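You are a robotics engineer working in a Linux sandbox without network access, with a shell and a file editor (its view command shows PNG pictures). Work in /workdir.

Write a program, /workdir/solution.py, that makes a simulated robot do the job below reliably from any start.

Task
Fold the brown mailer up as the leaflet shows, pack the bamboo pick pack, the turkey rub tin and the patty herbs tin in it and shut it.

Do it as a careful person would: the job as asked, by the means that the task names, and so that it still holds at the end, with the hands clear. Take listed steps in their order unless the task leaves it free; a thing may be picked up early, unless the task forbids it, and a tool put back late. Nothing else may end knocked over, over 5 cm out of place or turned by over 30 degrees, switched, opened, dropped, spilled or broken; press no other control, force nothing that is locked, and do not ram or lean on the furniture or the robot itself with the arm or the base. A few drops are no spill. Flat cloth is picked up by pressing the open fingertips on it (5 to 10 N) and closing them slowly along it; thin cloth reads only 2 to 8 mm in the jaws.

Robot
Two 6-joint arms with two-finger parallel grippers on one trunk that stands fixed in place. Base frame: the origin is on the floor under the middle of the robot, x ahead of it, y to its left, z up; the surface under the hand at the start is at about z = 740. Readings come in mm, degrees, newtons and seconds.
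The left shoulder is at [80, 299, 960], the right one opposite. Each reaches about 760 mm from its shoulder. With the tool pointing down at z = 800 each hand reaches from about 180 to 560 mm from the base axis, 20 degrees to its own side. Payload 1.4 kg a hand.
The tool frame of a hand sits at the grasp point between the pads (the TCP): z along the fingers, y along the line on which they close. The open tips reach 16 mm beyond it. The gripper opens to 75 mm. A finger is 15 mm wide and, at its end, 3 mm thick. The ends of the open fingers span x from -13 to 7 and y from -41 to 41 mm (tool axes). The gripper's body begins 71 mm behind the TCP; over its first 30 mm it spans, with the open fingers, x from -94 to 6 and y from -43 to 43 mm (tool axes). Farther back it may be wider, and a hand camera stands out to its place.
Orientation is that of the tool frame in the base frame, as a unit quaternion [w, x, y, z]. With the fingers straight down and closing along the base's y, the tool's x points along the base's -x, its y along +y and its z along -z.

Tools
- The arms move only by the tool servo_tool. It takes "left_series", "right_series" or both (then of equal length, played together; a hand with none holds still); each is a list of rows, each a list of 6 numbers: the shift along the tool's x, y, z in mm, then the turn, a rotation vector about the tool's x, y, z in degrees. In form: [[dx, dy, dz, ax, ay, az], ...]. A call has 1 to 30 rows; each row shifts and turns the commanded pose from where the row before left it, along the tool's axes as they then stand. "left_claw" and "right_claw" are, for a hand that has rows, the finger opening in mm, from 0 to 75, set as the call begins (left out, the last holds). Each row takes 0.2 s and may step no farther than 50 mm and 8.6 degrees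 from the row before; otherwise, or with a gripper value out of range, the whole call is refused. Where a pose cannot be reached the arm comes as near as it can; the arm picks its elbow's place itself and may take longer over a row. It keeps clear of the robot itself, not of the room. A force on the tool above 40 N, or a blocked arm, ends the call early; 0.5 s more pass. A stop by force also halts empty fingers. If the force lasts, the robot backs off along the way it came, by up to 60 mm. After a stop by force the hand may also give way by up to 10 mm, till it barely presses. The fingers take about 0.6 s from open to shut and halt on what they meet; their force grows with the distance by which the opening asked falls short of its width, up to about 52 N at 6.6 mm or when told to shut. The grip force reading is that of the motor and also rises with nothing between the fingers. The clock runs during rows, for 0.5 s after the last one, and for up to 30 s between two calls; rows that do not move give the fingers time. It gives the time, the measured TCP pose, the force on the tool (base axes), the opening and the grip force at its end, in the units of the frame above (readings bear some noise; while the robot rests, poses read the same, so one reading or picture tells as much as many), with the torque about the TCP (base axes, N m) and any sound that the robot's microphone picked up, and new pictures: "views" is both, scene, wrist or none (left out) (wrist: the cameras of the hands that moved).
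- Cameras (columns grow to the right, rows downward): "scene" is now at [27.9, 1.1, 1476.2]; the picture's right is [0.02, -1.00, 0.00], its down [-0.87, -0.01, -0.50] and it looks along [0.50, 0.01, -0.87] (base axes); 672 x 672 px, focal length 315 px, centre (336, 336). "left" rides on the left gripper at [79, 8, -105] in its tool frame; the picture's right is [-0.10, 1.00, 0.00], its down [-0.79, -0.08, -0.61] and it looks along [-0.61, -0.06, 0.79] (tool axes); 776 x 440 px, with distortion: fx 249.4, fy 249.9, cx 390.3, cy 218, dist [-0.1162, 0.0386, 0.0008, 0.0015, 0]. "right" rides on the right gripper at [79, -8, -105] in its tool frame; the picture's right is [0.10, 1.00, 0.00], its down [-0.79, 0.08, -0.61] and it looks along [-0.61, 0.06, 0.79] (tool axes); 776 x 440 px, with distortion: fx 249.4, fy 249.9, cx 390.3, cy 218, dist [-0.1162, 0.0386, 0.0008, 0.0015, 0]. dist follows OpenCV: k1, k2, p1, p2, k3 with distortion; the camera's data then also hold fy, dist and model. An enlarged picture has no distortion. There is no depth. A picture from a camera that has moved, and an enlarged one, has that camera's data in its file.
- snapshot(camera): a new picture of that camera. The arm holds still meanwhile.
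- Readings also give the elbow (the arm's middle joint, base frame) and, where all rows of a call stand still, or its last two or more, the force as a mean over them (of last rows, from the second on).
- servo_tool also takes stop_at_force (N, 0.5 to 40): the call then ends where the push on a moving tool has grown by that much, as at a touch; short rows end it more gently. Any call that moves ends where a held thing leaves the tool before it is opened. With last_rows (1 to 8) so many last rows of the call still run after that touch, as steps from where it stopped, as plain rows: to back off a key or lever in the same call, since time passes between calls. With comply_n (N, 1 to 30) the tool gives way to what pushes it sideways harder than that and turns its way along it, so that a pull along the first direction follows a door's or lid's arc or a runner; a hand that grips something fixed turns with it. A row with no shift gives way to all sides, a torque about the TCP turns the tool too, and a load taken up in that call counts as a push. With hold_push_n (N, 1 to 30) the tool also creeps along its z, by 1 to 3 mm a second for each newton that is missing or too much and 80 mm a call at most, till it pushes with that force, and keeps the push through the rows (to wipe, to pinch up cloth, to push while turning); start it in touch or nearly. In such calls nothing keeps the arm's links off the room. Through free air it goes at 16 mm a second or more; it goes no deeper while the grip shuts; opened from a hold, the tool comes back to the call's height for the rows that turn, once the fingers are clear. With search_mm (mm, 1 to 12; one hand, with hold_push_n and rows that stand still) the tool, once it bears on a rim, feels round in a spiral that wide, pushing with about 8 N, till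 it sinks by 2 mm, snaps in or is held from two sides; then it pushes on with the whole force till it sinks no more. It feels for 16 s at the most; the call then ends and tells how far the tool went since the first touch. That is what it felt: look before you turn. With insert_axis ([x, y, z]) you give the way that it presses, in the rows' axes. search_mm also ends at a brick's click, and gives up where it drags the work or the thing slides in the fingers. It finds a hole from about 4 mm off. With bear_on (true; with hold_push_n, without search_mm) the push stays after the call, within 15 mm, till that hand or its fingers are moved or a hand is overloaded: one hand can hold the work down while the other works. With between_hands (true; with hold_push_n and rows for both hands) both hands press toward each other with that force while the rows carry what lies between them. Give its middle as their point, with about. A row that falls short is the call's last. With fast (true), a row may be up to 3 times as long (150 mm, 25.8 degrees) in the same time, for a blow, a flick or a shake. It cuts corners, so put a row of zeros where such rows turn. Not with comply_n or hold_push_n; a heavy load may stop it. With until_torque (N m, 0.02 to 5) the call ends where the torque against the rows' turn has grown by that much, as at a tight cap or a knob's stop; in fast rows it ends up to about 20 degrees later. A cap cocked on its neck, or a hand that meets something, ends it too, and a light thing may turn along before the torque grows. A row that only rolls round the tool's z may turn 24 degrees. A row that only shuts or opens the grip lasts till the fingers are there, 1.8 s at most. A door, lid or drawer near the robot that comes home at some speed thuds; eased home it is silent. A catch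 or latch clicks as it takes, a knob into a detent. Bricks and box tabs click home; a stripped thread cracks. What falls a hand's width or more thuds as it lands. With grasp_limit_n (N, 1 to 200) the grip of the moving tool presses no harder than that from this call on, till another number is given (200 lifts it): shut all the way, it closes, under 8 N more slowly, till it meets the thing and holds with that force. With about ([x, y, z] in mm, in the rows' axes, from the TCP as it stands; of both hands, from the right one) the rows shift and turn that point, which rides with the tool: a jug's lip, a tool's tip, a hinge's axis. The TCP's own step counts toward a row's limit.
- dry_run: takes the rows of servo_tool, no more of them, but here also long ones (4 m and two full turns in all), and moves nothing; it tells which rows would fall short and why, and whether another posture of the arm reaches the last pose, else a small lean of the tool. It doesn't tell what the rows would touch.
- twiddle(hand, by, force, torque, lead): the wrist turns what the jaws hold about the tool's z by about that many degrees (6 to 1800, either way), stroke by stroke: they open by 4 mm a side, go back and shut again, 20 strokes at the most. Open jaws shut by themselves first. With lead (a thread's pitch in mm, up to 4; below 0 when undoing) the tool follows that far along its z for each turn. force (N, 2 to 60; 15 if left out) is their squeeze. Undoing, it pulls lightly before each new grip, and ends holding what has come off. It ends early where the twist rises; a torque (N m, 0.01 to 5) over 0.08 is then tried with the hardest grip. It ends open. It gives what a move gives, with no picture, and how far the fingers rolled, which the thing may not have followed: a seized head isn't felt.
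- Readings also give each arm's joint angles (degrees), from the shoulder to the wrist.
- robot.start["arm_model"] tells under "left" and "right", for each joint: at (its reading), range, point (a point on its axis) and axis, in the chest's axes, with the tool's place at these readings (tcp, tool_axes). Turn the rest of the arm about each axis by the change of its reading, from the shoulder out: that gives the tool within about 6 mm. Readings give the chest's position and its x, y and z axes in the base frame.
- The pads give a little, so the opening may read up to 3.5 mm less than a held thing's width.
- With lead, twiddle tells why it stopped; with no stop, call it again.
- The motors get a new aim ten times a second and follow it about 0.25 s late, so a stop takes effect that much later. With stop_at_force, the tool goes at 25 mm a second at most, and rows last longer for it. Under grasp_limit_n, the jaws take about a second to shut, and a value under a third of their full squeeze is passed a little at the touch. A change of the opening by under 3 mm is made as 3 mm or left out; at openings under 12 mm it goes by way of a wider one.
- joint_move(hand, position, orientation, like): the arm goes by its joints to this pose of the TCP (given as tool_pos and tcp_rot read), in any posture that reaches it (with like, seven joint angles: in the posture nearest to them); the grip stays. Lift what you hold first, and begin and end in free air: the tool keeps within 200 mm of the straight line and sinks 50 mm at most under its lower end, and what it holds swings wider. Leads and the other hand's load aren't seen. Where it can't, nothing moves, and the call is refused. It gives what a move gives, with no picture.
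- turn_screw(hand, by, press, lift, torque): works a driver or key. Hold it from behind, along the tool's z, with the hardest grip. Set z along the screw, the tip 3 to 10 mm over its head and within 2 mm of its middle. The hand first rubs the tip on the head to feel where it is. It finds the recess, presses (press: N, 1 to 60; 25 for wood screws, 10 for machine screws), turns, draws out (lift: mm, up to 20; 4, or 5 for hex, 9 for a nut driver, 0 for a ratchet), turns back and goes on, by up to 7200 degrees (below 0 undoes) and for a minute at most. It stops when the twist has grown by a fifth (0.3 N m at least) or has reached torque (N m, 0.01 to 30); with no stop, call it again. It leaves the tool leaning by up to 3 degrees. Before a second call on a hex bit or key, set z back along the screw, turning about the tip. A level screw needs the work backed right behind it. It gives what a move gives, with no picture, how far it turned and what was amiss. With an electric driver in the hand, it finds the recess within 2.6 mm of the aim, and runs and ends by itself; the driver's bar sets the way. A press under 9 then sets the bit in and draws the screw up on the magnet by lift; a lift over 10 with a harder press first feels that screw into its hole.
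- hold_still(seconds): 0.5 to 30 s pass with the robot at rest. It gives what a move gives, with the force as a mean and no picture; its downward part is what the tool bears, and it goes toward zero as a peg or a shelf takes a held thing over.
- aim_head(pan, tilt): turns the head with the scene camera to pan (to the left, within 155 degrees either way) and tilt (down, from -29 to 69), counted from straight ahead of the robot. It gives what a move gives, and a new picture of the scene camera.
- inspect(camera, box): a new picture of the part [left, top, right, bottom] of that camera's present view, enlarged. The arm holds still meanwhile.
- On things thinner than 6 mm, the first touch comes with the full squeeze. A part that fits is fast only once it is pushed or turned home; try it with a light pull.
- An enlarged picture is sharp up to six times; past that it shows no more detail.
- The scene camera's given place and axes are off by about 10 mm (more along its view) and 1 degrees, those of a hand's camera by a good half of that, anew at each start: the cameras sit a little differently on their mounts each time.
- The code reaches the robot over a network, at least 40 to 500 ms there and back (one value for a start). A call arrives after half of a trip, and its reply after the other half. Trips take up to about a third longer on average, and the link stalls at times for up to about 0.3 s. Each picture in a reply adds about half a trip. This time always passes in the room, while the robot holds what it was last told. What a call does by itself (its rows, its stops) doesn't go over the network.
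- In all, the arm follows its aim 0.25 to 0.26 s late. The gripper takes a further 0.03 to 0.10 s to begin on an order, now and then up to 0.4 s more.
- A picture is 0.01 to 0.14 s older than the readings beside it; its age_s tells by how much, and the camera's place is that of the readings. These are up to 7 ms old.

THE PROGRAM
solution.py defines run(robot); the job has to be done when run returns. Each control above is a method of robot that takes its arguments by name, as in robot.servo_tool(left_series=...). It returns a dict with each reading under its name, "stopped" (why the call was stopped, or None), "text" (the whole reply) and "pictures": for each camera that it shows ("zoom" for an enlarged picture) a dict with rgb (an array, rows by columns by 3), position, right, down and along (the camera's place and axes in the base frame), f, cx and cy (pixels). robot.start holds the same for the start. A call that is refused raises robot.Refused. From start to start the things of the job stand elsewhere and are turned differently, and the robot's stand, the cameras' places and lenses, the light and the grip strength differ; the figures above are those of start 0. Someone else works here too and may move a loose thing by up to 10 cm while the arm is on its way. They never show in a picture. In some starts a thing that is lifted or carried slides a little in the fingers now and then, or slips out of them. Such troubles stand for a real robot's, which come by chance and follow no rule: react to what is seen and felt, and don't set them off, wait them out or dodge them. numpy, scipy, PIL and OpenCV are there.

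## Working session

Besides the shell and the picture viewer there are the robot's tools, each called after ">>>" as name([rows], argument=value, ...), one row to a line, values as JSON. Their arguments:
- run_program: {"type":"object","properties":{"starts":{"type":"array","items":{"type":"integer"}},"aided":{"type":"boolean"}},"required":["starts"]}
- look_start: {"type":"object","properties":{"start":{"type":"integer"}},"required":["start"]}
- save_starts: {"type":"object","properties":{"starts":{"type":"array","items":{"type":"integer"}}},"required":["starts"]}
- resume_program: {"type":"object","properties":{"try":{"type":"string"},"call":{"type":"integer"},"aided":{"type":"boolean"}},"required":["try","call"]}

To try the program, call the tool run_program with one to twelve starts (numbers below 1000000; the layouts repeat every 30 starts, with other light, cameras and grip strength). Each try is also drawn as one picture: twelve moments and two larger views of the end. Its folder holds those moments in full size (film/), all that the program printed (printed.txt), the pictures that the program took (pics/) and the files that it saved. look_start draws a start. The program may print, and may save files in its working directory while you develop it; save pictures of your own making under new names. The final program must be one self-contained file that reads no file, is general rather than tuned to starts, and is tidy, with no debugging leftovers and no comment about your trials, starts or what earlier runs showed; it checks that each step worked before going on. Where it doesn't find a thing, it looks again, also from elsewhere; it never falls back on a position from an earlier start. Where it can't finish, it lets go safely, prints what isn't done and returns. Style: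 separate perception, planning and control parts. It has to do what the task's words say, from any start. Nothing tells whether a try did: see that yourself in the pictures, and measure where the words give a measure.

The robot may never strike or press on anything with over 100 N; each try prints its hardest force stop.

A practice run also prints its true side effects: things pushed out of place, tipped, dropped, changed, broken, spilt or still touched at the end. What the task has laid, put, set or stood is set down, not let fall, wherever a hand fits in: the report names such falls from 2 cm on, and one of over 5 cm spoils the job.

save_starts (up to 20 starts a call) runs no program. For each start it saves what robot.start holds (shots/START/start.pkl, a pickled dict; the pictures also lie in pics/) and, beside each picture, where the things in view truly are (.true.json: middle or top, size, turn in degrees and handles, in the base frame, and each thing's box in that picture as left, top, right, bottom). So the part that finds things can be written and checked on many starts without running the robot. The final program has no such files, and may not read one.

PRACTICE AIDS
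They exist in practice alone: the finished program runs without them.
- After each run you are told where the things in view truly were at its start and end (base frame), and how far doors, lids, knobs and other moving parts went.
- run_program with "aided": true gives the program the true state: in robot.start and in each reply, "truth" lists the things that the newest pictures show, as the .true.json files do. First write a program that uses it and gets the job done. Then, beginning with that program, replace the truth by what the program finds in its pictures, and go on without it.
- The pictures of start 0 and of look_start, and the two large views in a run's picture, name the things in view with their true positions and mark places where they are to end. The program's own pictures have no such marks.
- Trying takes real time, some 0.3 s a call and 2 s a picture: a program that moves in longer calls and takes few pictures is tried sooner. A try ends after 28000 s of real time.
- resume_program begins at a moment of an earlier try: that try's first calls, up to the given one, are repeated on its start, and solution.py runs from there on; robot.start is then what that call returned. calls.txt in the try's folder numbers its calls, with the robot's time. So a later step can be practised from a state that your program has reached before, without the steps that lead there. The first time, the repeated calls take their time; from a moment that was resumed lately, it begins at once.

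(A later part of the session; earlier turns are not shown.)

```bash
cd /workdir && cat src/50_control.py src/66_pack.py src/68_shut.py src/70_run.py
```

```text
# ======================================================================================
# Control
# ======================================================================================

class Rig:
    """The robot: moves the hands to true poses and takes pictures."""

    def __init__(self, robot):
        self.robot = robot
        self.reply = start = robot.start
        self.arms, self.sent, self.goal, self.joints, self.trim, self.leads = {}, {}, {}, {}, {}, {}
        for hand in HANDS:
            seat = inverse(read_pose(start, hand)) @ camera_pose(start["pictures"][hand])
            self.arms[hand] = ArmModel(start["arm_model"][hand], np.array(start["chest position"]), seat)
            self._start_from_reading(hand)
        self.calibration = Calibration(self.arms)
        self.overview = None

    # -- readings --

    def read_joints(self, hand):
        arm, rounded = self.arms[hand], read_joints(self.reply, hand)
        exact = arm.solve(read_pose(self.reply, hand), rounded, arm.as_read)
        return rounded if exact is None else exact

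    def tool(self, hand):
        return self.arms[hand].truly(self.read_joints(hand))

    def point(self, hand, point=TIP):
        return carry(self.tool(hand), point)

    def opening(self, hand):
        return self.reply[hand + "_grip_width"]

    def force(self, hand):
        return np.array(self.reply[hand + "_ft_force"])

    def push(self, hand, point=TIP):
        """The force with which a point of the tool pushes, from how far the soft joints trail their aims."""
        joints = self.read_joints(hand)
        per_newton = np.stack([self.arms[hand].yield_to(joints, axis, point) for axis in np.eye(3)], 1)
        return np.linalg.lstsq(per_newton, self.leads[hand][0] - joints, rcond=None)[0]

    def strongest(self, hand, direction, point, lag=95.0):
        """The force in a direction up to which the hand doesn't trail its aim so far as to count as blocked."""
        arm, joints = self.arms[hand], self.joints[hand]
        step = difference(arm.as_read(joints + arm.yield_to(joints, 10 * direction, point)), arm.as_read(joints))
        return 10 * lag / np.linalg.norm(step[:3])

    def view(self, camera, box=None):
        if box is None:
            picture = self.robot.snapshot(camera=camera)["pictures"][camera]
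        else:
            picture = self.robot.inspect(camera=camera, box=[int(value) for value in box])["pictures"]["zoom"]
        view = View(picture, camera, None if camera == "scene" else self.read_joints(camera))
        view.camera = self.calibration.camera(view)
        return view

    def close_view(self, place, radius):
        """An enlarged picture of the scene camera, of what lies within a radius of a place."""
        middle = self.overview.pixels(np.asarray(place, float))
        half = radius * self.overview.focal[0] / carry(inverse(self.overview.camera), place)[2]
        middle = np.clip(middle, half, self.overview.size - half)
        return self.view("scene", [*(middle - half), *(middle + half)])

    def sight(self, view):
        """Prepares a picture for the tracker; the arms hide part of it."""
        obstacles = []
        for hand in HANDS:
            parts = self.arms[hand].body(self.read_joints(hand), self.opening(hand))
            obstacles += parts[:3] if hand == view.name else parts
        return Sight(view, np.median(self.calibration.card_brownness[view.name]), obstacles)

    def look_over(self):
        self.overview = self.view("scene")
        return self.overview

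    def heard(self, sound):
        return sound in str(self.reply.get("heard"))

    # -- moves --

    def _start_from_reading(self, hand):
        self.sent[hand] = read_pose(self.reply, hand)
        self.joints[hand] = self.read_joints(hand)
        self.goal[hand] = Aim(self.tool(hand))
        self.trim[hand] = np.zeros(6)
        self.leads[hand] = self.joints[hand], np.zeros(6)

    def models_changed(self):
        for hand in HANDS:
            goal = self.goal[hand]
            self.goal[hand] = Aim(self.arms[hand].truly(self.joints[hand]), goal.force, goal.point)

    def _with_lead(self, hand, joints):
        """The pose to send for a joint aim: each joint is led a little, to get over its friction."""
        last, lead = self.leads[hand]
        lead = np.clip(lead + 0.5 * (joints - last), -FRICTION_LEAD, FRICTION_LEAD)
        self.leads[hand] = joints, lead
        return self.arms[hand].as_read(joints + lead)

    def _rows(self, aims):
        """Rows that take each hand through its list of joint aims; steps that are too long are split."""
        rows = {hand: [] for hand in aims}
        for index in range(max(len(series) for series in aims.values())):
            starts = dict(self.sent)
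            ends = {hand: self._with_lead(hand, series[min(index, len(series) - 1)]) for hand, series in aims.items()}
            steps = np.array([difference(ends[hand], starts[hand]) for hand in aims])
            count = int(max(np.linalg.norm(steps[:, :3], axis=1).max() / 49,
                            np.linalg.norm(steps[:, 3:], axis=1).max() / 8.5)) + 1
            for hand in aims:
                for share in np.arange(1, count + 1) / count:
                    target = blend(starts[hand], ends[hand], share)
                    step = inverse(self.sent[hand]) @ target
                    rows[hand].append([float(value) for value in (*step[:3, 3], *turn_vector(step))])
                    self.sent[hand] = target
        return rows

    def _play(self, aims, claws=None, **options):
        """Sends the hands through their joint aims."""
        rows = self._rows(aims)
        options.update({hand + "_claw": float(claw) for hand, claw in (claws or {}).items()})
        for first in range(0, max(map(len, rows.values())), 30):
            self.reply = self.robot.servo_tool(**options, **{hand + "_series": rows[hand][first:first + 30] for hand in rows})
            cut_short = self.reply["stopped"] or next((key for key in self.reply if "out of reach" in key), None)
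            if cut_short:
                self.reply = self.robot.hold_still(seconds=0.5)
                for hand in aims:
                    self._start_from_reading(hand)
                raise Trouble(f"a move was cut short ({cut_short})")

    def _joint_aim(self, hand, joints, aim):
        return joints + self.arms[hand].yield_to(joints, aim.force, aim.point, aim.torque) + self.trim[hand]

    def _row_count(self, hand, a, b, speed):
        step = difference(b.tool, a.tool)
        travel = np.linalg.norm(carry(b.tool, b.point) - carry(a.tool, b.point)) + 3 * np.linalg.norm(b.force - a.force)
        return int(np.ceil(max(travel / (0.2 * speed), np.linalg.norm(step[:3]) / 40, np.linalg.norm(step[3:]) / 7, 1)))

    def follow(self, paths, speed=120, claws=None, wait=0, **options):
        """Moves hands along straight lines through their aims; several hands pass theirs at the same time."""
        paths = {hand: [aim if isinstance(aim, Aim) else Aim(aim) for aim in path] for hand, path in paths.items()}
        series = {hand: [] for hand in paths}
        last = {hand: self.goal[hand] for hand in paths}
        joints = {hand: self.joints[hand] for hand in paths}
        for index in range(max(len(path) for path in paths.values())):
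            ends = {hand: path[min(index, len(path) - 1)] for hand, path in paths.items()}
            count = max(self._row_count(hand, last[hand], ends[hand], speed) for hand in paths)
            for hand, end in ends.items():
                centre = pose(end.point)
                torque = last[hand].torque + np.cross(last[hand].place() - carry(last[hand].tool, end.point), last[hand].force)
                for share in np.arange(1, count + 1) / count:
                    tool = blend(last[hand].tool @ centre, end.tool @ centre, share) @ inverse(centre)
                    joints[hand] = self.arms[hand].solve(tool, joints[hand])
                    if joints[hand] is None or self.arms[hand].margin(joints[hand]) < 0:
                        raise Trouble(f"the {hand} hand can't reach {np.round(tool[:3, 3])}")
                    force = last[hand].force + share * (end.force - last[hand].force)
                    aim = Aim(tool, force, end.point, torque + share * (end.torque - torque))
                    series[hand].append(self._joint_aim(hand, joints[hand], aim))
            last = ends
        self.goal.update(last)
        self.joints.update(joints)
        self._play({hand: rows + rows[-1:] * wait for hand, rows in series.items()}, claws, **options)

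    def line(self, hand, *aims, claw=None, **options):
        self.follow({hand: aims}, claws=None if claw is None else {hand: claw}, **options)

    def swing(self, goals, claws=None):
        """Moves hands through free air by their joints."""
        series = {}
        for hand, goal in goals.items():
            arm, start = self.arms[hand], self.joints[hand]
            end = arm.solve(goal, READY_JOINTS)
            if end is None or arm.margin(end) < 0:
                raise Trouble(f"the {hand} hand can't reach {np.round(goal[:3, 3])}")
            probes = [arm.as_read(start + share * (end - start)) for share in np.linspace(0, 1, 11)]
            steps = np.array([difference(b, a) for a, b in zip(probes, probes[1:])])
            count = int(np.ceil(10 * max(np.linalg.norm(steps[:, :3], axis=1).max() / 40,
                                         np.linalg.norm(steps[:, 3:], axis=1).max() / 7.5, 0.1)))
            series[hand] = [start + share * (end - start) for share in np.arange(1, count + 1) / count]
            self.goal[hand], self.joints[hand], self.trim[hand] = Aim(goal), end, np.zeros(6)
        self._play(series, claws)

    def settle(self, *hands, within=1.0, tries=3):
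        """Trims away what friction has left between free hands and their goals."""
        for _ in range(tries):
            off = [hand for hand in hands
                   if np.linalg.norm(carry(self.tool(hand), TIP) - carry(self.goal[hand].tool, TIP)) > within]
            if not off:
                return
            for hand in off:
                self.trim[hand] += np.clip(0.7 * (self.joints[hand] - self.read_joints(hand)), -1.5, 1.5)
            self.follow({hand: [self.goal[hand]] for hand in off})


# ======================================================================================
# Steps: packing
# ======================================================================================

GENTLE_GRIP = 10.0


def set_box_free(job):
    hand = job.holder
    if hand is not None:
        job.rig.line(hand, wall_grip(job.mailer.folded({"front": 88}), hand))
        job.let_go(hand)
    job.park(*HANDS)
    job.look()


def pick_up(job, item):
    """Takes an item off the table.  Gives the hand that has it."""
    rig = job.rig
    job.find_items([item])
    for _ in range(6):
        if not job.layout.is_handy(item, job.places):
            stow(job, item, job.mailer.point("floor", 0, 0, 0))
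            continue
        hand = hand_for(job.places[item])
        rig.swing({hand: raised(item_pick(rig.arms[hand], item, job.places) @ item_seat(item), 45)}, claws={hand: WIDE_OPEN})
        if item_in_view(job, hand, item) < 15:
            break
        job.park(hand)
        job.find_items([item])
    else:
        raise Trouble(f"the {item.name} could not be reached")
    tool = item_pick(rig.arms[hand], item, job.places) @ item_seat(item)
    rig.line(hand, raised(tool, 24))
    rig.settle(hand, within=2)
    rig.line(hand, tool, speed=60)
    job.grips[hand] = item.name
    rig.line(hand, tool, claw=0, grasp_limit_n=GENTLE_GRIP, wait=7)
    rig.line(hand, raised(tool, 26), speed=60)
    check_held(job, hand, item)
    return hand


def check_held(job, hand, item):
    if not -6 < job.rig.opening(hand) - item.width < 4:
        raise Trouble(f"the {item.name} is not in the hand")


def put_in(job, item, hand):
    rig, seat = job.rig, item_seat(item)
    rig.line(hand, item_way_in(job.mailer, item, hand)[0] @ seat)
    check_held(job, hand, item)
    job.look()
    way = [frame @ seat for frame in item_way_in(job.mailer, item, hand)]
    rig.line(hand, *way[:4])
    check_held(job, hand, item)
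    rig.settle(hand, within=1.5)
    rig.line(hand, *way[4:], speed=40)
    del job.grips[hand]
    rig.line(hand, way[-1], claw=item.width + 9, grasp_limit_n=200, wait=2)
    if item.round:
        rig.line(hand, backed_off(way[-1], 95))
    else:
        rig.line(hand, raised(way[-1], 32))
        rig.line(hand, raised(way[-1], 32), claw=0, wait=2)
        front = item.berth[1] - item.width / 2 + 2
        rig.line(hand, *[pack_push(job.mailer, hand, *spot) for spot in ((-32, 35), (-32, 11), (front, 11))], speed=50)
        rig.line(hand, *[pack_push(job.mailer, hand, *spot) for spot in ((-5, 12), (-15, 100))])
    job.stand_by(hand)
    job.park(hand)


def place_inside(job, item):
    """Where an item lies on the mailer's floor (in the mailer's frame), or None."""
    sighting = find_item(job.rig.close_view(job.mailer.point("floor", 0, 0, 20), 150), item, CARD)
    if sighting is None:
        return None
    place = inverse(job.mailer.place) @ sighting[0]
    return place if abs(place[0, 3]) < HALF_LENGTH and abs(place[1, 3]) < HALF_DEPTH else None


def pack(job, item):
    set_box_free(job)
    if place_inside(job, item) is None:
        put_in(job, item, pick_up(job, item))
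        job.look()
        if place_inside(job, item) is None:
            raise Trouble(f"the {item.name} is not seen in the mailer")
    job.places.pop(item, None)


# ======================================================================================
# Steps: the lid
# ======================================================================================

def clamp_lid(job, hand):
    rig, fingers = job.rig, LidHand(hand)

    def open_clamp():
        return pose(fingers.clamp(job.mailer).tool[:3, 3], fingers.clamp(job.mailer.folded({"lid": -6})).tool[:3, :3])

    job.stand_by(hand)
    rig.swing({hand: backed_off(open_clamp(), 100)}, claws={hand: 55})
    rig.settle(hand, within=2)
    job.look()
    mailer = job.mailer
    job.work(hand, open_clamp(), speed=90)
    job.pinch(hand, fingers.clamp(mailer), "lid")
    job.expect({"lid": 12})
    job.work(hand, fingers.clamp(mailer, 5), fingers.clamp(job.mailer, 5), speed=60)
    job.holder = hand
    job.look()


def fold_wing(job, hand):
    """Rolls a wing on to the lid with one finger, and pinches both."""
    rig, fingers, mailer = job.rig, LidHand(hand), job.mailer
    start = mailer.angles[fingers.wing]
    ready = fingers.folding(mailer, start, gap=22)
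    rig.swing({hand: backed_off(ready.tool, 40)}, claws={hand: WIDE_OPEN})
    job.work(hand, ready, fingers.folding(mailer, start, gap=6), speed=90)
    job.work(hand, *[fingers.folding(mailer, angle, 3.3 * min((angle - start) / 15, 1))
                     for angle in np.linspace(start, 130, 11)[1:]], speed=80)
    job.work(hand, fingers.pinching(mailer), claw=45, speed=40, wait=1)
    job.pinch(hand, fingers.pinching(mailer), "lid", layers=2)
    job.expect({fingers.wing: 172})
    rig.follow({hand: [fingers.clamp(mailer, 4)], other(hand): [LidHand(other(hand)).clamp(mailer, 1)]})
    job.holder = hand
    job.look()


def let_go_of_lid(job, hand, opening, distance):
    tool, job.holder = job.rig.tool(hand), other(hand)
    job.work(hand, tool)
    del job.grips[hand]
    job.work(hand, tool, claw=opening, wait=2)
    job.work(hand, backed_off(LidHand(hand).clamp(job.mailer).tool, distance))


def lower_lid(job, angle):
    """Both hands lower the lid part of the way, and slide the mailer to where the right wrist can go on."""
    mailer, place = job.mailer, on_table(480, 0, -82)
    states = [mailer.moved(blend(mailer.place, place, share)).folded({"lid": (1 - share) * mailer.angles["lid"] + share * angle})
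              for share in np.linspace(0, 1, 6)[1:]]
    job.rig.follow({hand: [LidHand(hand).clamp(state, 2.5) for state in states] for hand in HANDS}, speed=70)
    job.mailer = states[-1]
    job.look()


def tuck_in(job):
    """The left hand folds the tuck flap under the lid, and the right one lowers it behind the front wall."""
    rig, mailer = job.rig, job.mailer
    force = job.push_through(tuck_sweep(mailer), 122, speed=70)
    states = [mailer.folded({"lid": angle}) for angle in np.linspace(mailer.angles["lid"], 66, 4)[1:]]
    pushes = [tuck_sweep(state).aim(122, force) for state in states]
    rig.follow({"left": pushes, "right": [LidHand("right").clamp(state, 5).against(push) for state, push in zip(states, pushes)]},
               speed=50)
    job.mailer = states[-1].folded({"tuck": 102})
    job.work("left", tuck_sweep(job.mailer).aim(108, 1), tuck_sweep(job.mailer).aim(100, gap=15), speed=70)
    job.look()


def press_lid_home(job):
    rig = job.rig
    job.work("left", raised(rig.goal["left"].tool, 55), lid_press(job.mailer, gap=15), lid_press(job.mailer, 2), speed=90)
    job.holder = None
    job.let_go("right", opening=16)
    job.stand_by("right")
    job.expect({"wing+": 102})
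    job.look()
    mailer = job.mailer
    rig.line("left", *[lid_press(mailer.folded({"lid": angle}), force) for angle, force in ((75, 4), (83, 5), (90, 7), (90, 12))],
             speed=50, wait=3)
    job.expect({"lid": 90, "tuck": 90, "wing+": 100, "wing-": 100})
    rig.line("left", lid_press(job.mailer), lid_press(job.mailer, gap=50), speed=80)
    job.park(*HANDS)
    job.look()


def shut(job):
    clamp_lid(job, "left")
    job.stand_by("right")
    fold_wing(job, "right")
    let_go_of_lid(job, "left", 30, 95)
    fold_wing(job, "left")
    lower_lid(job, 53)
    let_go_of_lid(job, "left", 18, 60)
    job.expect({"wing-": 102})
    job.look()
    tuck_in(job)
    press_lid_home(job)
    if job.mailer.angles["lid"] < 85:
        raise Trouble("the lid doesn't stay shut")


# ======================================================================================
# The job
# ======================================================================================

STEPS = [
    ("calibrate the cameras", calibrate),
    ("find the things", survey),
    ("lay the mailer ready", make_room),
    ("calibrate at the place of work", calibrate),
    ("fold the back and front walls", fold_long_walls),
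    ("fold the left ears", partial(fold_ears, hand="left")),
    ("fold the right ears", partial(fold_ears, hand="right")),
    ("fold the right side wall", partial(fold_side, hand="right")),
    ("fold the left side wall", partial(fold_side, hand="left")),
    *[("pack the " + item.name, partial(pack, item=item)) for item in ITEMS],
    ("shut the lid", shut),
]
TRIES = 3


def let_go_of_all(job):
    for hand in sorted(HANDS, key=lambda hand: hand == job.holder):
        at_work = hand in job.grips or job.rig.point(hand)[2] < TABLE_Z + 190
        for move in [job.let_go] * int(at_work) + [job.park]:
            try:
                move(hand)
            except Trouble as trouble:
                print(f"While letting go: {trouble}")


def carry_out(job, name, step):
    """Tries a step till it works.  Gives whether it did."""
    for _ in range(TRIES):
        try:
            step(job)
            return True
        except Trouble as trouble:
            print(f"Trying to {name}: {trouble}")
            let_go_of_all(job)
    return False


def run(robot):
    job = Job(robot)
    for index, (name, step) in enumerate(STEPS):
        if not carry_out(job, name, step):
            print("Not done: " + "; ".join(name for name, _ in STEPS[index:]))
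            return
    print("The mailer is folded, packed and shut.")
```

```bash
cd /workdir && cat src/20_mailer.py src/40_plan.py src/42_table_plan.py
```

```text
# ======================================================================================
# Models: the mailer
#
# Mailer frame: origin under the middle of its floor, x to its right, y to its lid, z up.
# Panels are named by kind, with "+" or "-" for the side of x on which they lie.
# ======================================================================================

CARD = 3.0
HALF_DEPTH = 56.4
HALF_LENGTH = 98.2
WALL = 63.0
EAR_X = 95.0
WING_X = 87.0
LID = 109.5


class Panel:
    """A flat piece of the blank.  Its outline runs anticlockwise; cut edges are the free ones."""

    def __init__(self, parent, pivot, axis, outline, joined):
        self.parent = parent
        self.pivot = np.array([*pivot, CARD / 2])
        self.axis = np.array([*axis, 0.0])
        self.outline = np.array(outline, float)
        self.joined = set(joined)

    def mirrored(self, flip_x):
        """The same panel on the other side of the y axis (flip_x) or of the x axis."""
        flip = np.array([-1, 1] if flip_x else [1, -1])
        count = len(self.outline)
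        return Panel(self.parent, self.pivot[:2] * flip, -self.axis[:2] * flip, (self.outline * flip)[::-1],
                     [(count - 2 - edge) % count for edge in self.joined])


def _both_halves(half):
    return half + [(-x, y) for x, y in half[::-1]]


def _build_panels():
    notch = [(4, -109.2), (8.5, -112.5), (11, -119.4)]
    corner = [(83, 264), (81.3, 272.6), (76.4, 280), (69, 284.8), (60.5, 286.5)]
    panels = {
        "floor": Panel(None, (0, 0), (1, 0), _both_halves([(98.2, -56.4), (98.2, 56.4)]), range(4)),
        "front": Panel("floor", (0, -56.4), (-1, 0), _both_halves(notch + [(96, -119.4), (96, -56.4)]), [3, 4, 5]),
        "back": Panel("floor", (0, 56.4), (1, 0), _both_halves([(96, 56.4), (96, 119.5)]), range(4)),
        "lid": Panel("back", (0, 119.5), (1, 0), _both_halves([(88.3, 119.5), (88.3, 229)]), range(4)),
        "tuck": Panel("lid", (0, 229), (1, 0), _both_halves([(83, 229)] + corner), [11]),
    }
    back_ear = Panel("back", (95, 0), (0, -1),
                     [(95, 59.3), (144.5, 59.3), (148.3, 63), (148.3, 101), (123, 115.3), (95, 117.4)], [5])
    front_ear = back_ear.mirrored(flip_x=False)
    front_ear.parent = "front"
    right_side = {
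        "back_ear": back_ear,
        "front_ear": front_ear,
        "outer": Panel("floor", (98.2, 0), (0, -1), [(98.2, -58), (162.2, -58), (162.2, 58), (98.2, 58)], [1, 3]),
        "rim": Panel("outer+", (161.2, 0), (0, -1), [(161.2, -53.6), (168, -53.6), (168, 53.6), (161.2, 53.6)], [1, 3]),
        "inner": Panel("rim+", (168, 0), (0, -1), [(168, -53.6), (230.2, -51.3), (230.2, 51.3), (168, 53.6)], [3]),
        "wing": Panel("lid", (87, 0), (0, -1),
                      [(87, 122), (97, 123.3), (110, 129.8), (122, 140.5), (133, 154.2), (141.8, 168), (141.8, 203.8),
                       (87, 223.3)], [7]),
    }
    for name, panel in right_side.items():
        panels[name + "+"] = panel
        panels[name + "-"] = panel.mirrored(flip_x=True)
        panels[name + "-"].parent = panel.parent.replace("+", "-")
    return panels


PANELS = _build_panels()
CREASES = list(PANELS)[1:]
SIDES = {1: "+", -1: "-"}
DOUBLE_WALL = {"outer": 90, "rim": 80, "inner": 99, "front_ear": 90, "back_ear": 90}


class Mailer:
    """Where the mailer is and how far each crease is folded."""

    def __init__(self, place, angles=None):
        self.place = place
        self.angles = {**dict.fromkeys(CREASES, 0.0), **(angles or {})}
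        self._frames = {"floor": place}

    def folded(self, angles):
        return Mailer(self.place, {**self.angles, **angles})

    def moved(self, place):
        return Mailer(place, self.angles)

    def frame(self, name):
        """The pose that takes a panel's points from the flat blank to the base frame."""
        if name not in self._frames:
            panel = PANELS[name]
            self._frames[name] = self.frame(panel.parent) @ about(panel.pivot, turn(panel.axis * self.angles[name]))
        return self._frames[name]

    def point(self, name, *flat):
        return carry(self.frame(name), flat)

    def direction(self, name, *flat):
        return self.frame(name)[:3, :3] @ np.array(flat, float)

    def tilt(self):
        return np.degrees(np.arcsin(-self.place[2, 1]))

    def rocked(self, tilt):
        """The mailer rocked back over its back crease, so that its front is in the air."""
        return self.moved(self.place @ about(PANELS["back"].pivot, rot_x(-tilt)))

    def heeled(self, side, tilt):
        """The mailer heeled over to a side, whose outer wall stays flat on the table."""
        outer = "outer" + SIDES[side]
        return self.moved(self.place @ about(PANELS[outer].pivot, rot_y(side * tilt))).folded({outer: tilt})


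# ======================================================================================
# Planning: hand poses
# ======================================================================================

DOWN = np.array([0.0, 0.0, -1.0])


class Aim:
    """A true tool pose to go to, and the force (and torque, N mm) with which a point of the tool is to push there."""

    def __init__(self, tool, force=(0, 0, 0), point=TIP, torque=(0, 0, 0)):
        self.tool, self.force, self.point = tool, np.array(force, float), np.array(point, float)
        self.torque = np.array(torque, float)

    def place(self):
        return carry(self.tool, self.point)

    def against(self, pushing):
        """This aim for a hand that also has to bear the push of another."""
        return Aim(self.tool, self.force - pushing.force, self.point,
                   self.torque - np.cross(pushing.place() - self.place(), pushing.force))


def hand_turn(heading, lean, roll=0.0):
    """Fingers leaning from straight down toward a heading.  At roll 0 the camera trails, at 90 it is on their right."""
    return rot_z(heading) @ rot_y(-lean) @ rot_z(roll) @ POINTING_DOWN


def tool_at(place, rotation, point=TIP):
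    """The tool pose that puts a point of the tool at this place."""
    return pose(np.asarray(place, float) - rotation @ np.asarray(point, float), rotation)


def other(hand):
    return "right" if hand == "left" else "left"


def outward(hand):
    return 1 if hand == "left" else -1


def parked(hand):
    return tool_at([270, outward(hand) * 400, 950], hand_turn(0, 0))


def calibration_poses(hand, place):
    """Varied poses from which the hand camera sees much of the blank."""
    side = outward(hand)
    middle = carry(place, [0, 40, 0])
    middle[0] = np.clip(middle[0], 400, 480)
    settings = [(-30, 70, 110, 20, 10, 10), (-20, 60, 80, 45, 40, -60), (40, -20, 100, 45, 20, 50),
                (0, 100, 80, 80, 35, 85), (-60, -30, 90, 20, 25, -75), (50, 40, 120, 10, 35, 0),
                (-10, -50, 80, 60, 10, -20)]
    return [tool_at(middle + [dx, side * dy, height], hand_turn(-side * heading, lean, side * roll))
            for dx, dy, height, heading, lean, roll in settings]


def side_of(hand):
    """The side of the mailer's x on which a hand works."""
    return -outward(hand)


def attitude(mailer, hand, inward, back, spin):
    """Fingers leaning toward the mailer's middle and toward its back.  Spin 0: camera outward, 90: to the front."""
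    side = side_of(hand)
    return (rot_z(yaw_of(mailer.place)) @ rot_y(side * inward) @ rot_x(back) @ rot_z(90 + side * (90 - spin))
            @ POINTING_DOWN)


def beside(mailer, hand):
    """Where a hand waits between two jobs on its side of the mailer."""
    return tool_at(mailer.point("floor", side_of(hand) * 265, -30, 135), attitude(mailer, hand, 25, 12, 45))


def backed_off(tool, distance):
    return shifted(tool, -distance * tool[:3, 2])


def raised(tool, height):
    return shifted(tool, -height * DOWN)


def leading_corner(rotation, opening, direction):
    """The point of the fingertips that comes first in a direction (tool frame)."""
    corners = np.array([[x, side * (opening / 2 + 3), TIP[2]] for x in (-7, 6) for side in (-1, 1)])
    lead = corners @ rotation.T @ unit(direction)
    weights = np.exp(lead - lead.max())
    return weights @ corners / weights.sum()


def touch(place, rotation, direction, force=(0, 0, 0), opening=0):
    """The fingertips touching a place as they come along a direction."""
    corner = leading_corner(rotation, opening, direction)
    return Aim(tool_at(place, rotation, corner), force, corner)


def grip(mailer, panel, spot, heading, face, force=(0, 0, 0)):
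    """The fingertips on both faces of a panel, pointing along a heading of the flat blank; tool y is its z * face."""
    z, y = mailer.direction(panel, cos(heading), sin(heading), 0), mailer.direction(panel, 0, 0, face)
    return Aim(tool_at(mailer.point(panel, *spot, CARD / 2), np.c_[np.cross(y, z), y, z]), force)


def between(table, key):
    """A row of a table, interpolated at a value of its first column."""
    table = np.array(table, float)
    return [np.interp(key, table[:, 0], column) for column in table.T[1:]]


# ======================================================================================
# Planning: making room on the table, and packing
# ======================================================================================

BLANK_PIVOT = np.array([0.0, 45.0, CARD])


def hand_for(place):
    return "left" if place[1, 3] > 0 else "right"


class Slide:
    """The way of the shut fingers that press on a point of a thing while it moves about a middle."""

    def __init__(self, arm, start, move, middle):
        self.arm, self.start, self.middle = arm, start, middle
        self.step = difference(move @ pose(middle), pose(middle))
        for self.roll in (0, 40, -40, 80, -80, 0):
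            if min(arm.ease(raised(self.aim(share).tool, height)) for share in (0, 1) for height in (0, 50)) > 5:
                break

    def point(self, share):
        return carry(pose(share * self.step[:3]) @ about(self.middle, turn(share * self.step[3:])), self.start)

    def aim(self, share, press=0.0, pull=0.0):
        point = self.point(share)
        heading, distance = self.arm.bearing(point)
        onward = self.point(share + 0.01) - point
        return touch(point, hand_turn(heading, np.interp(distance, [380, 640], [14, 47]), self.roll), DOWN,
                     press * DOWN + pull * onward / (np.linalg.norm(onward) + 0.03))


def distance_to_way(points, start, end):
    way = (end - start)[:2]
    offsets = np.atleast_2d(points)[:, :2] - start[:2]
    shares = np.clip(offsets @ way / (way @ way + 1e-9), 0, 1)
    return np.linalg.norm(offsets - shares[:, None] * way, axis=1).min()


def gap_to_others(item, spot, places):
    return min((np.linalg.norm(place[:3, 3] - spot) - thing.radius - item.radius
                for thing, place in places.items() if thing is not item), default=np.inf)


class Layout:
    """Where on the table the work is done, and where the things wait for it."""

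    def __init__(self, table, arms):
        self.table, self.arms = table, arms
        self.home = np.clip(table.front + 70, 420, 435)
        flat_places = [on_table(x, 0, -90) for x in np.arange(self.home, 325, -5)]
        self.flat = next((place for place in flat_places if table.room(carry(place, BORDER)).min() > 22), flat_places[-1])

    def at(self, ahead=0.0, y=0.0, yaw=0.0):
        """A place of the mailer near its home, with its front to the robot."""
        return on_table(self.home + ahead, y, yaw - 90)

    def is_handy(self, item, places):
        """Whether an item lies where a hand can take it from above."""
        spot = places[item][:3, 3]
        distance = self.arms[hand_for(places[item])].bearing(spot)[1]
        return distance < (490 if item.round else 430) and spot[0] > 290 and gap_to_others(item, spot, places) > 15

    def is_stowed(self, item, places):
        return self.is_handy(item, places) and abs(places[item][1, 3]) > 335 + item.radius

    def stowage(self, item, places, obstacles):
        """The best spot beside the work to which an item can be slid in a straight line."""
        start = places[item][:3, 3]
        obstacles = np.vstack([obstacles] + [carry(place, thing.corners) for thing, place in places.items() if thing is not item])
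        nearest, farthest = max(self.table.front + 45 + item.radius, 325), 510 if item.round else 455
        spots = [np.array([x, np.sign(start[1]) * (y + item.radius), TABLE_Z])
                 for x in np.linspace(nearest, farthest, 2 + (nearest < 335)) for y in (362, 405)]
        return min(spots, key=lambda spot: np.linalg.norm(spot - start)
                   + 20 * max(35 - gap_to_others(item, spot, places), 0)
                   + 20 * max(item.radius + 12 - distance_to_way(obstacles, start, spot), 0)
                   + 20 * max(item.radius + 35 - self.table.room(spot)[0], 0))

    def is_laid_ready(self, place):
        return np.all(np.abs(difference(place, self.flat)[[0, 1, 5]]) < [14, 25, 5])

    def next_blank_place(self, place, places):
        """Where to slide the blank next, on its way to its place for folding."""
        goal, yaw = carry(self.flat, BLANK_PIVOT), yaw_of(place)
        to_turn = wrap(yaw_of(self.flat) - yaw)
        turned = to_turn / np.ceil(abs(to_turn) / 62 + 1e-6)
        start, border = carry(place, BLANK_PIVOT), BORDER[::4] - BLANK_PIVOT
        enough = min(20, self.table.room(carry(self.flat, BORDER)).min() - 1)

        def cost(option):
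            pivot, step = option
            lack = 0.0
            for share in (0.2, 0.4, 0.6, 0.8, 1.0):
                points = start + share * (pivot - start) + border @ rot_z(yaw + share * step).T
                rooms = [self.table.room(points).min(), points[:, 0].min() - 125]
                rooms += [np.linalg.norm(points - spot[:3, 3], axis=1).min() - thing.radius for thing, spot in places.items()]
                lack += max((0.4 + 0.6 * share) * enough - min(rooms), 0)
            return np.linalg.norm(pivot - goal) + 4 * abs(turned - step) + 4 * lack

        pivot, step = min(((goal + [dx, dy, 0], step) for dx in range(-30, 61, 15) for dy in range(-100, 101, 25)
                           for step in (turned, turned / 2)), key=cost)
        return pose(pivot - rot_z(yaw + step) @ BLANK_PIVOT, rot_z(yaw + step))


def blank_slides(arms, start, end):
    """Both hands slide the blank, pressing on either side of its pivot."""
    halfway, pivot = rot_z(-wrap(yaw_of(end) - yaw_of(start)) / 2), carry(start, BLANK_PIVOT)
    return {hand: Slide(arms[hand], pivot + halfway @ [0, outward(hand) * 95, 0], end @ inverse(start), pivot) for hand in HANDS}


def item_slide(arm, item, place, spot):
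    top = carry(place, [0, 0, item.height])
    return Slide(arm, top, pose(spot - place[:3, 3]), top)


def item_seat(item):
    """The tool's pose in the frame of an item that it holds."""
    return tool_at([0, 0, 5], hand_turn(0, 15 if item.round else 0))


def item_pick(arm, item, places):
    """The item's frame, turned so that the hand can take it and the open fingers keep off the other items."""
    place = places[item]
    heading = arm.bearing(place[:3, 3])[0]
    yaws = [heading + by for by in (0, 25, -25, 50, -50, 75, -75)] if item.round else [yaw_of(place), yaw_of(place) + 180]
    others = [spot[:3, 3] for thing, spot in places.items() if thing is not item]

    def merit(frame):
        ease = min(arm.ease(raised(frame @ item_seat(item), height)) for height in (0, 60))
        fingers = carry(frame, [[0, -45, 0], [0, 45, 0]])
        room = min((np.linalg.norm(fingers - spot, axis=1).min() for spot in others), default=99)
        return 1000 * (ease > 3) + 10 * min(room, 65) + min(ease, 20) - 0.1 * abs(wrap(yaw_of(frame) - heading))

    return max((pose(place[:3, 3], rot_z(yaw)) for yaw in yaws), key=merit)


def item_way_in(mailer, item, hand):
    """An item's frames on its way into the mailer: beside it, over its wall, over its berth, low, and set down."""
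    side, (x, y) = side_of(hand), item.berth
    rotation = rot_z(90 if item.round else 90 + 90 * side)
    entry, rest = (y - 6, y) if item.round else (0, 0)
    outside = side * (HALF_LENGTH + item.radius + 55)
    spots = [(outside, -20, 26), (outside, -20, 80), (x, entry, 80), (x, entry, 30), (x, entry, 8), (x, rest, 7), (x, rest, 1)]
    return [mailer.place @ pose(spot, rotation) for spot in spots]


def pack_push(mailer, hand, y, height):
    """The shut fingers in front of the pick pack, to push it to the back wall."""
    return tool_at(mailer.point("floor", 0, y, height), attitude(mailer, hand, 0, np.interp(y, [-25, 16], [0, 18]), 0))
```

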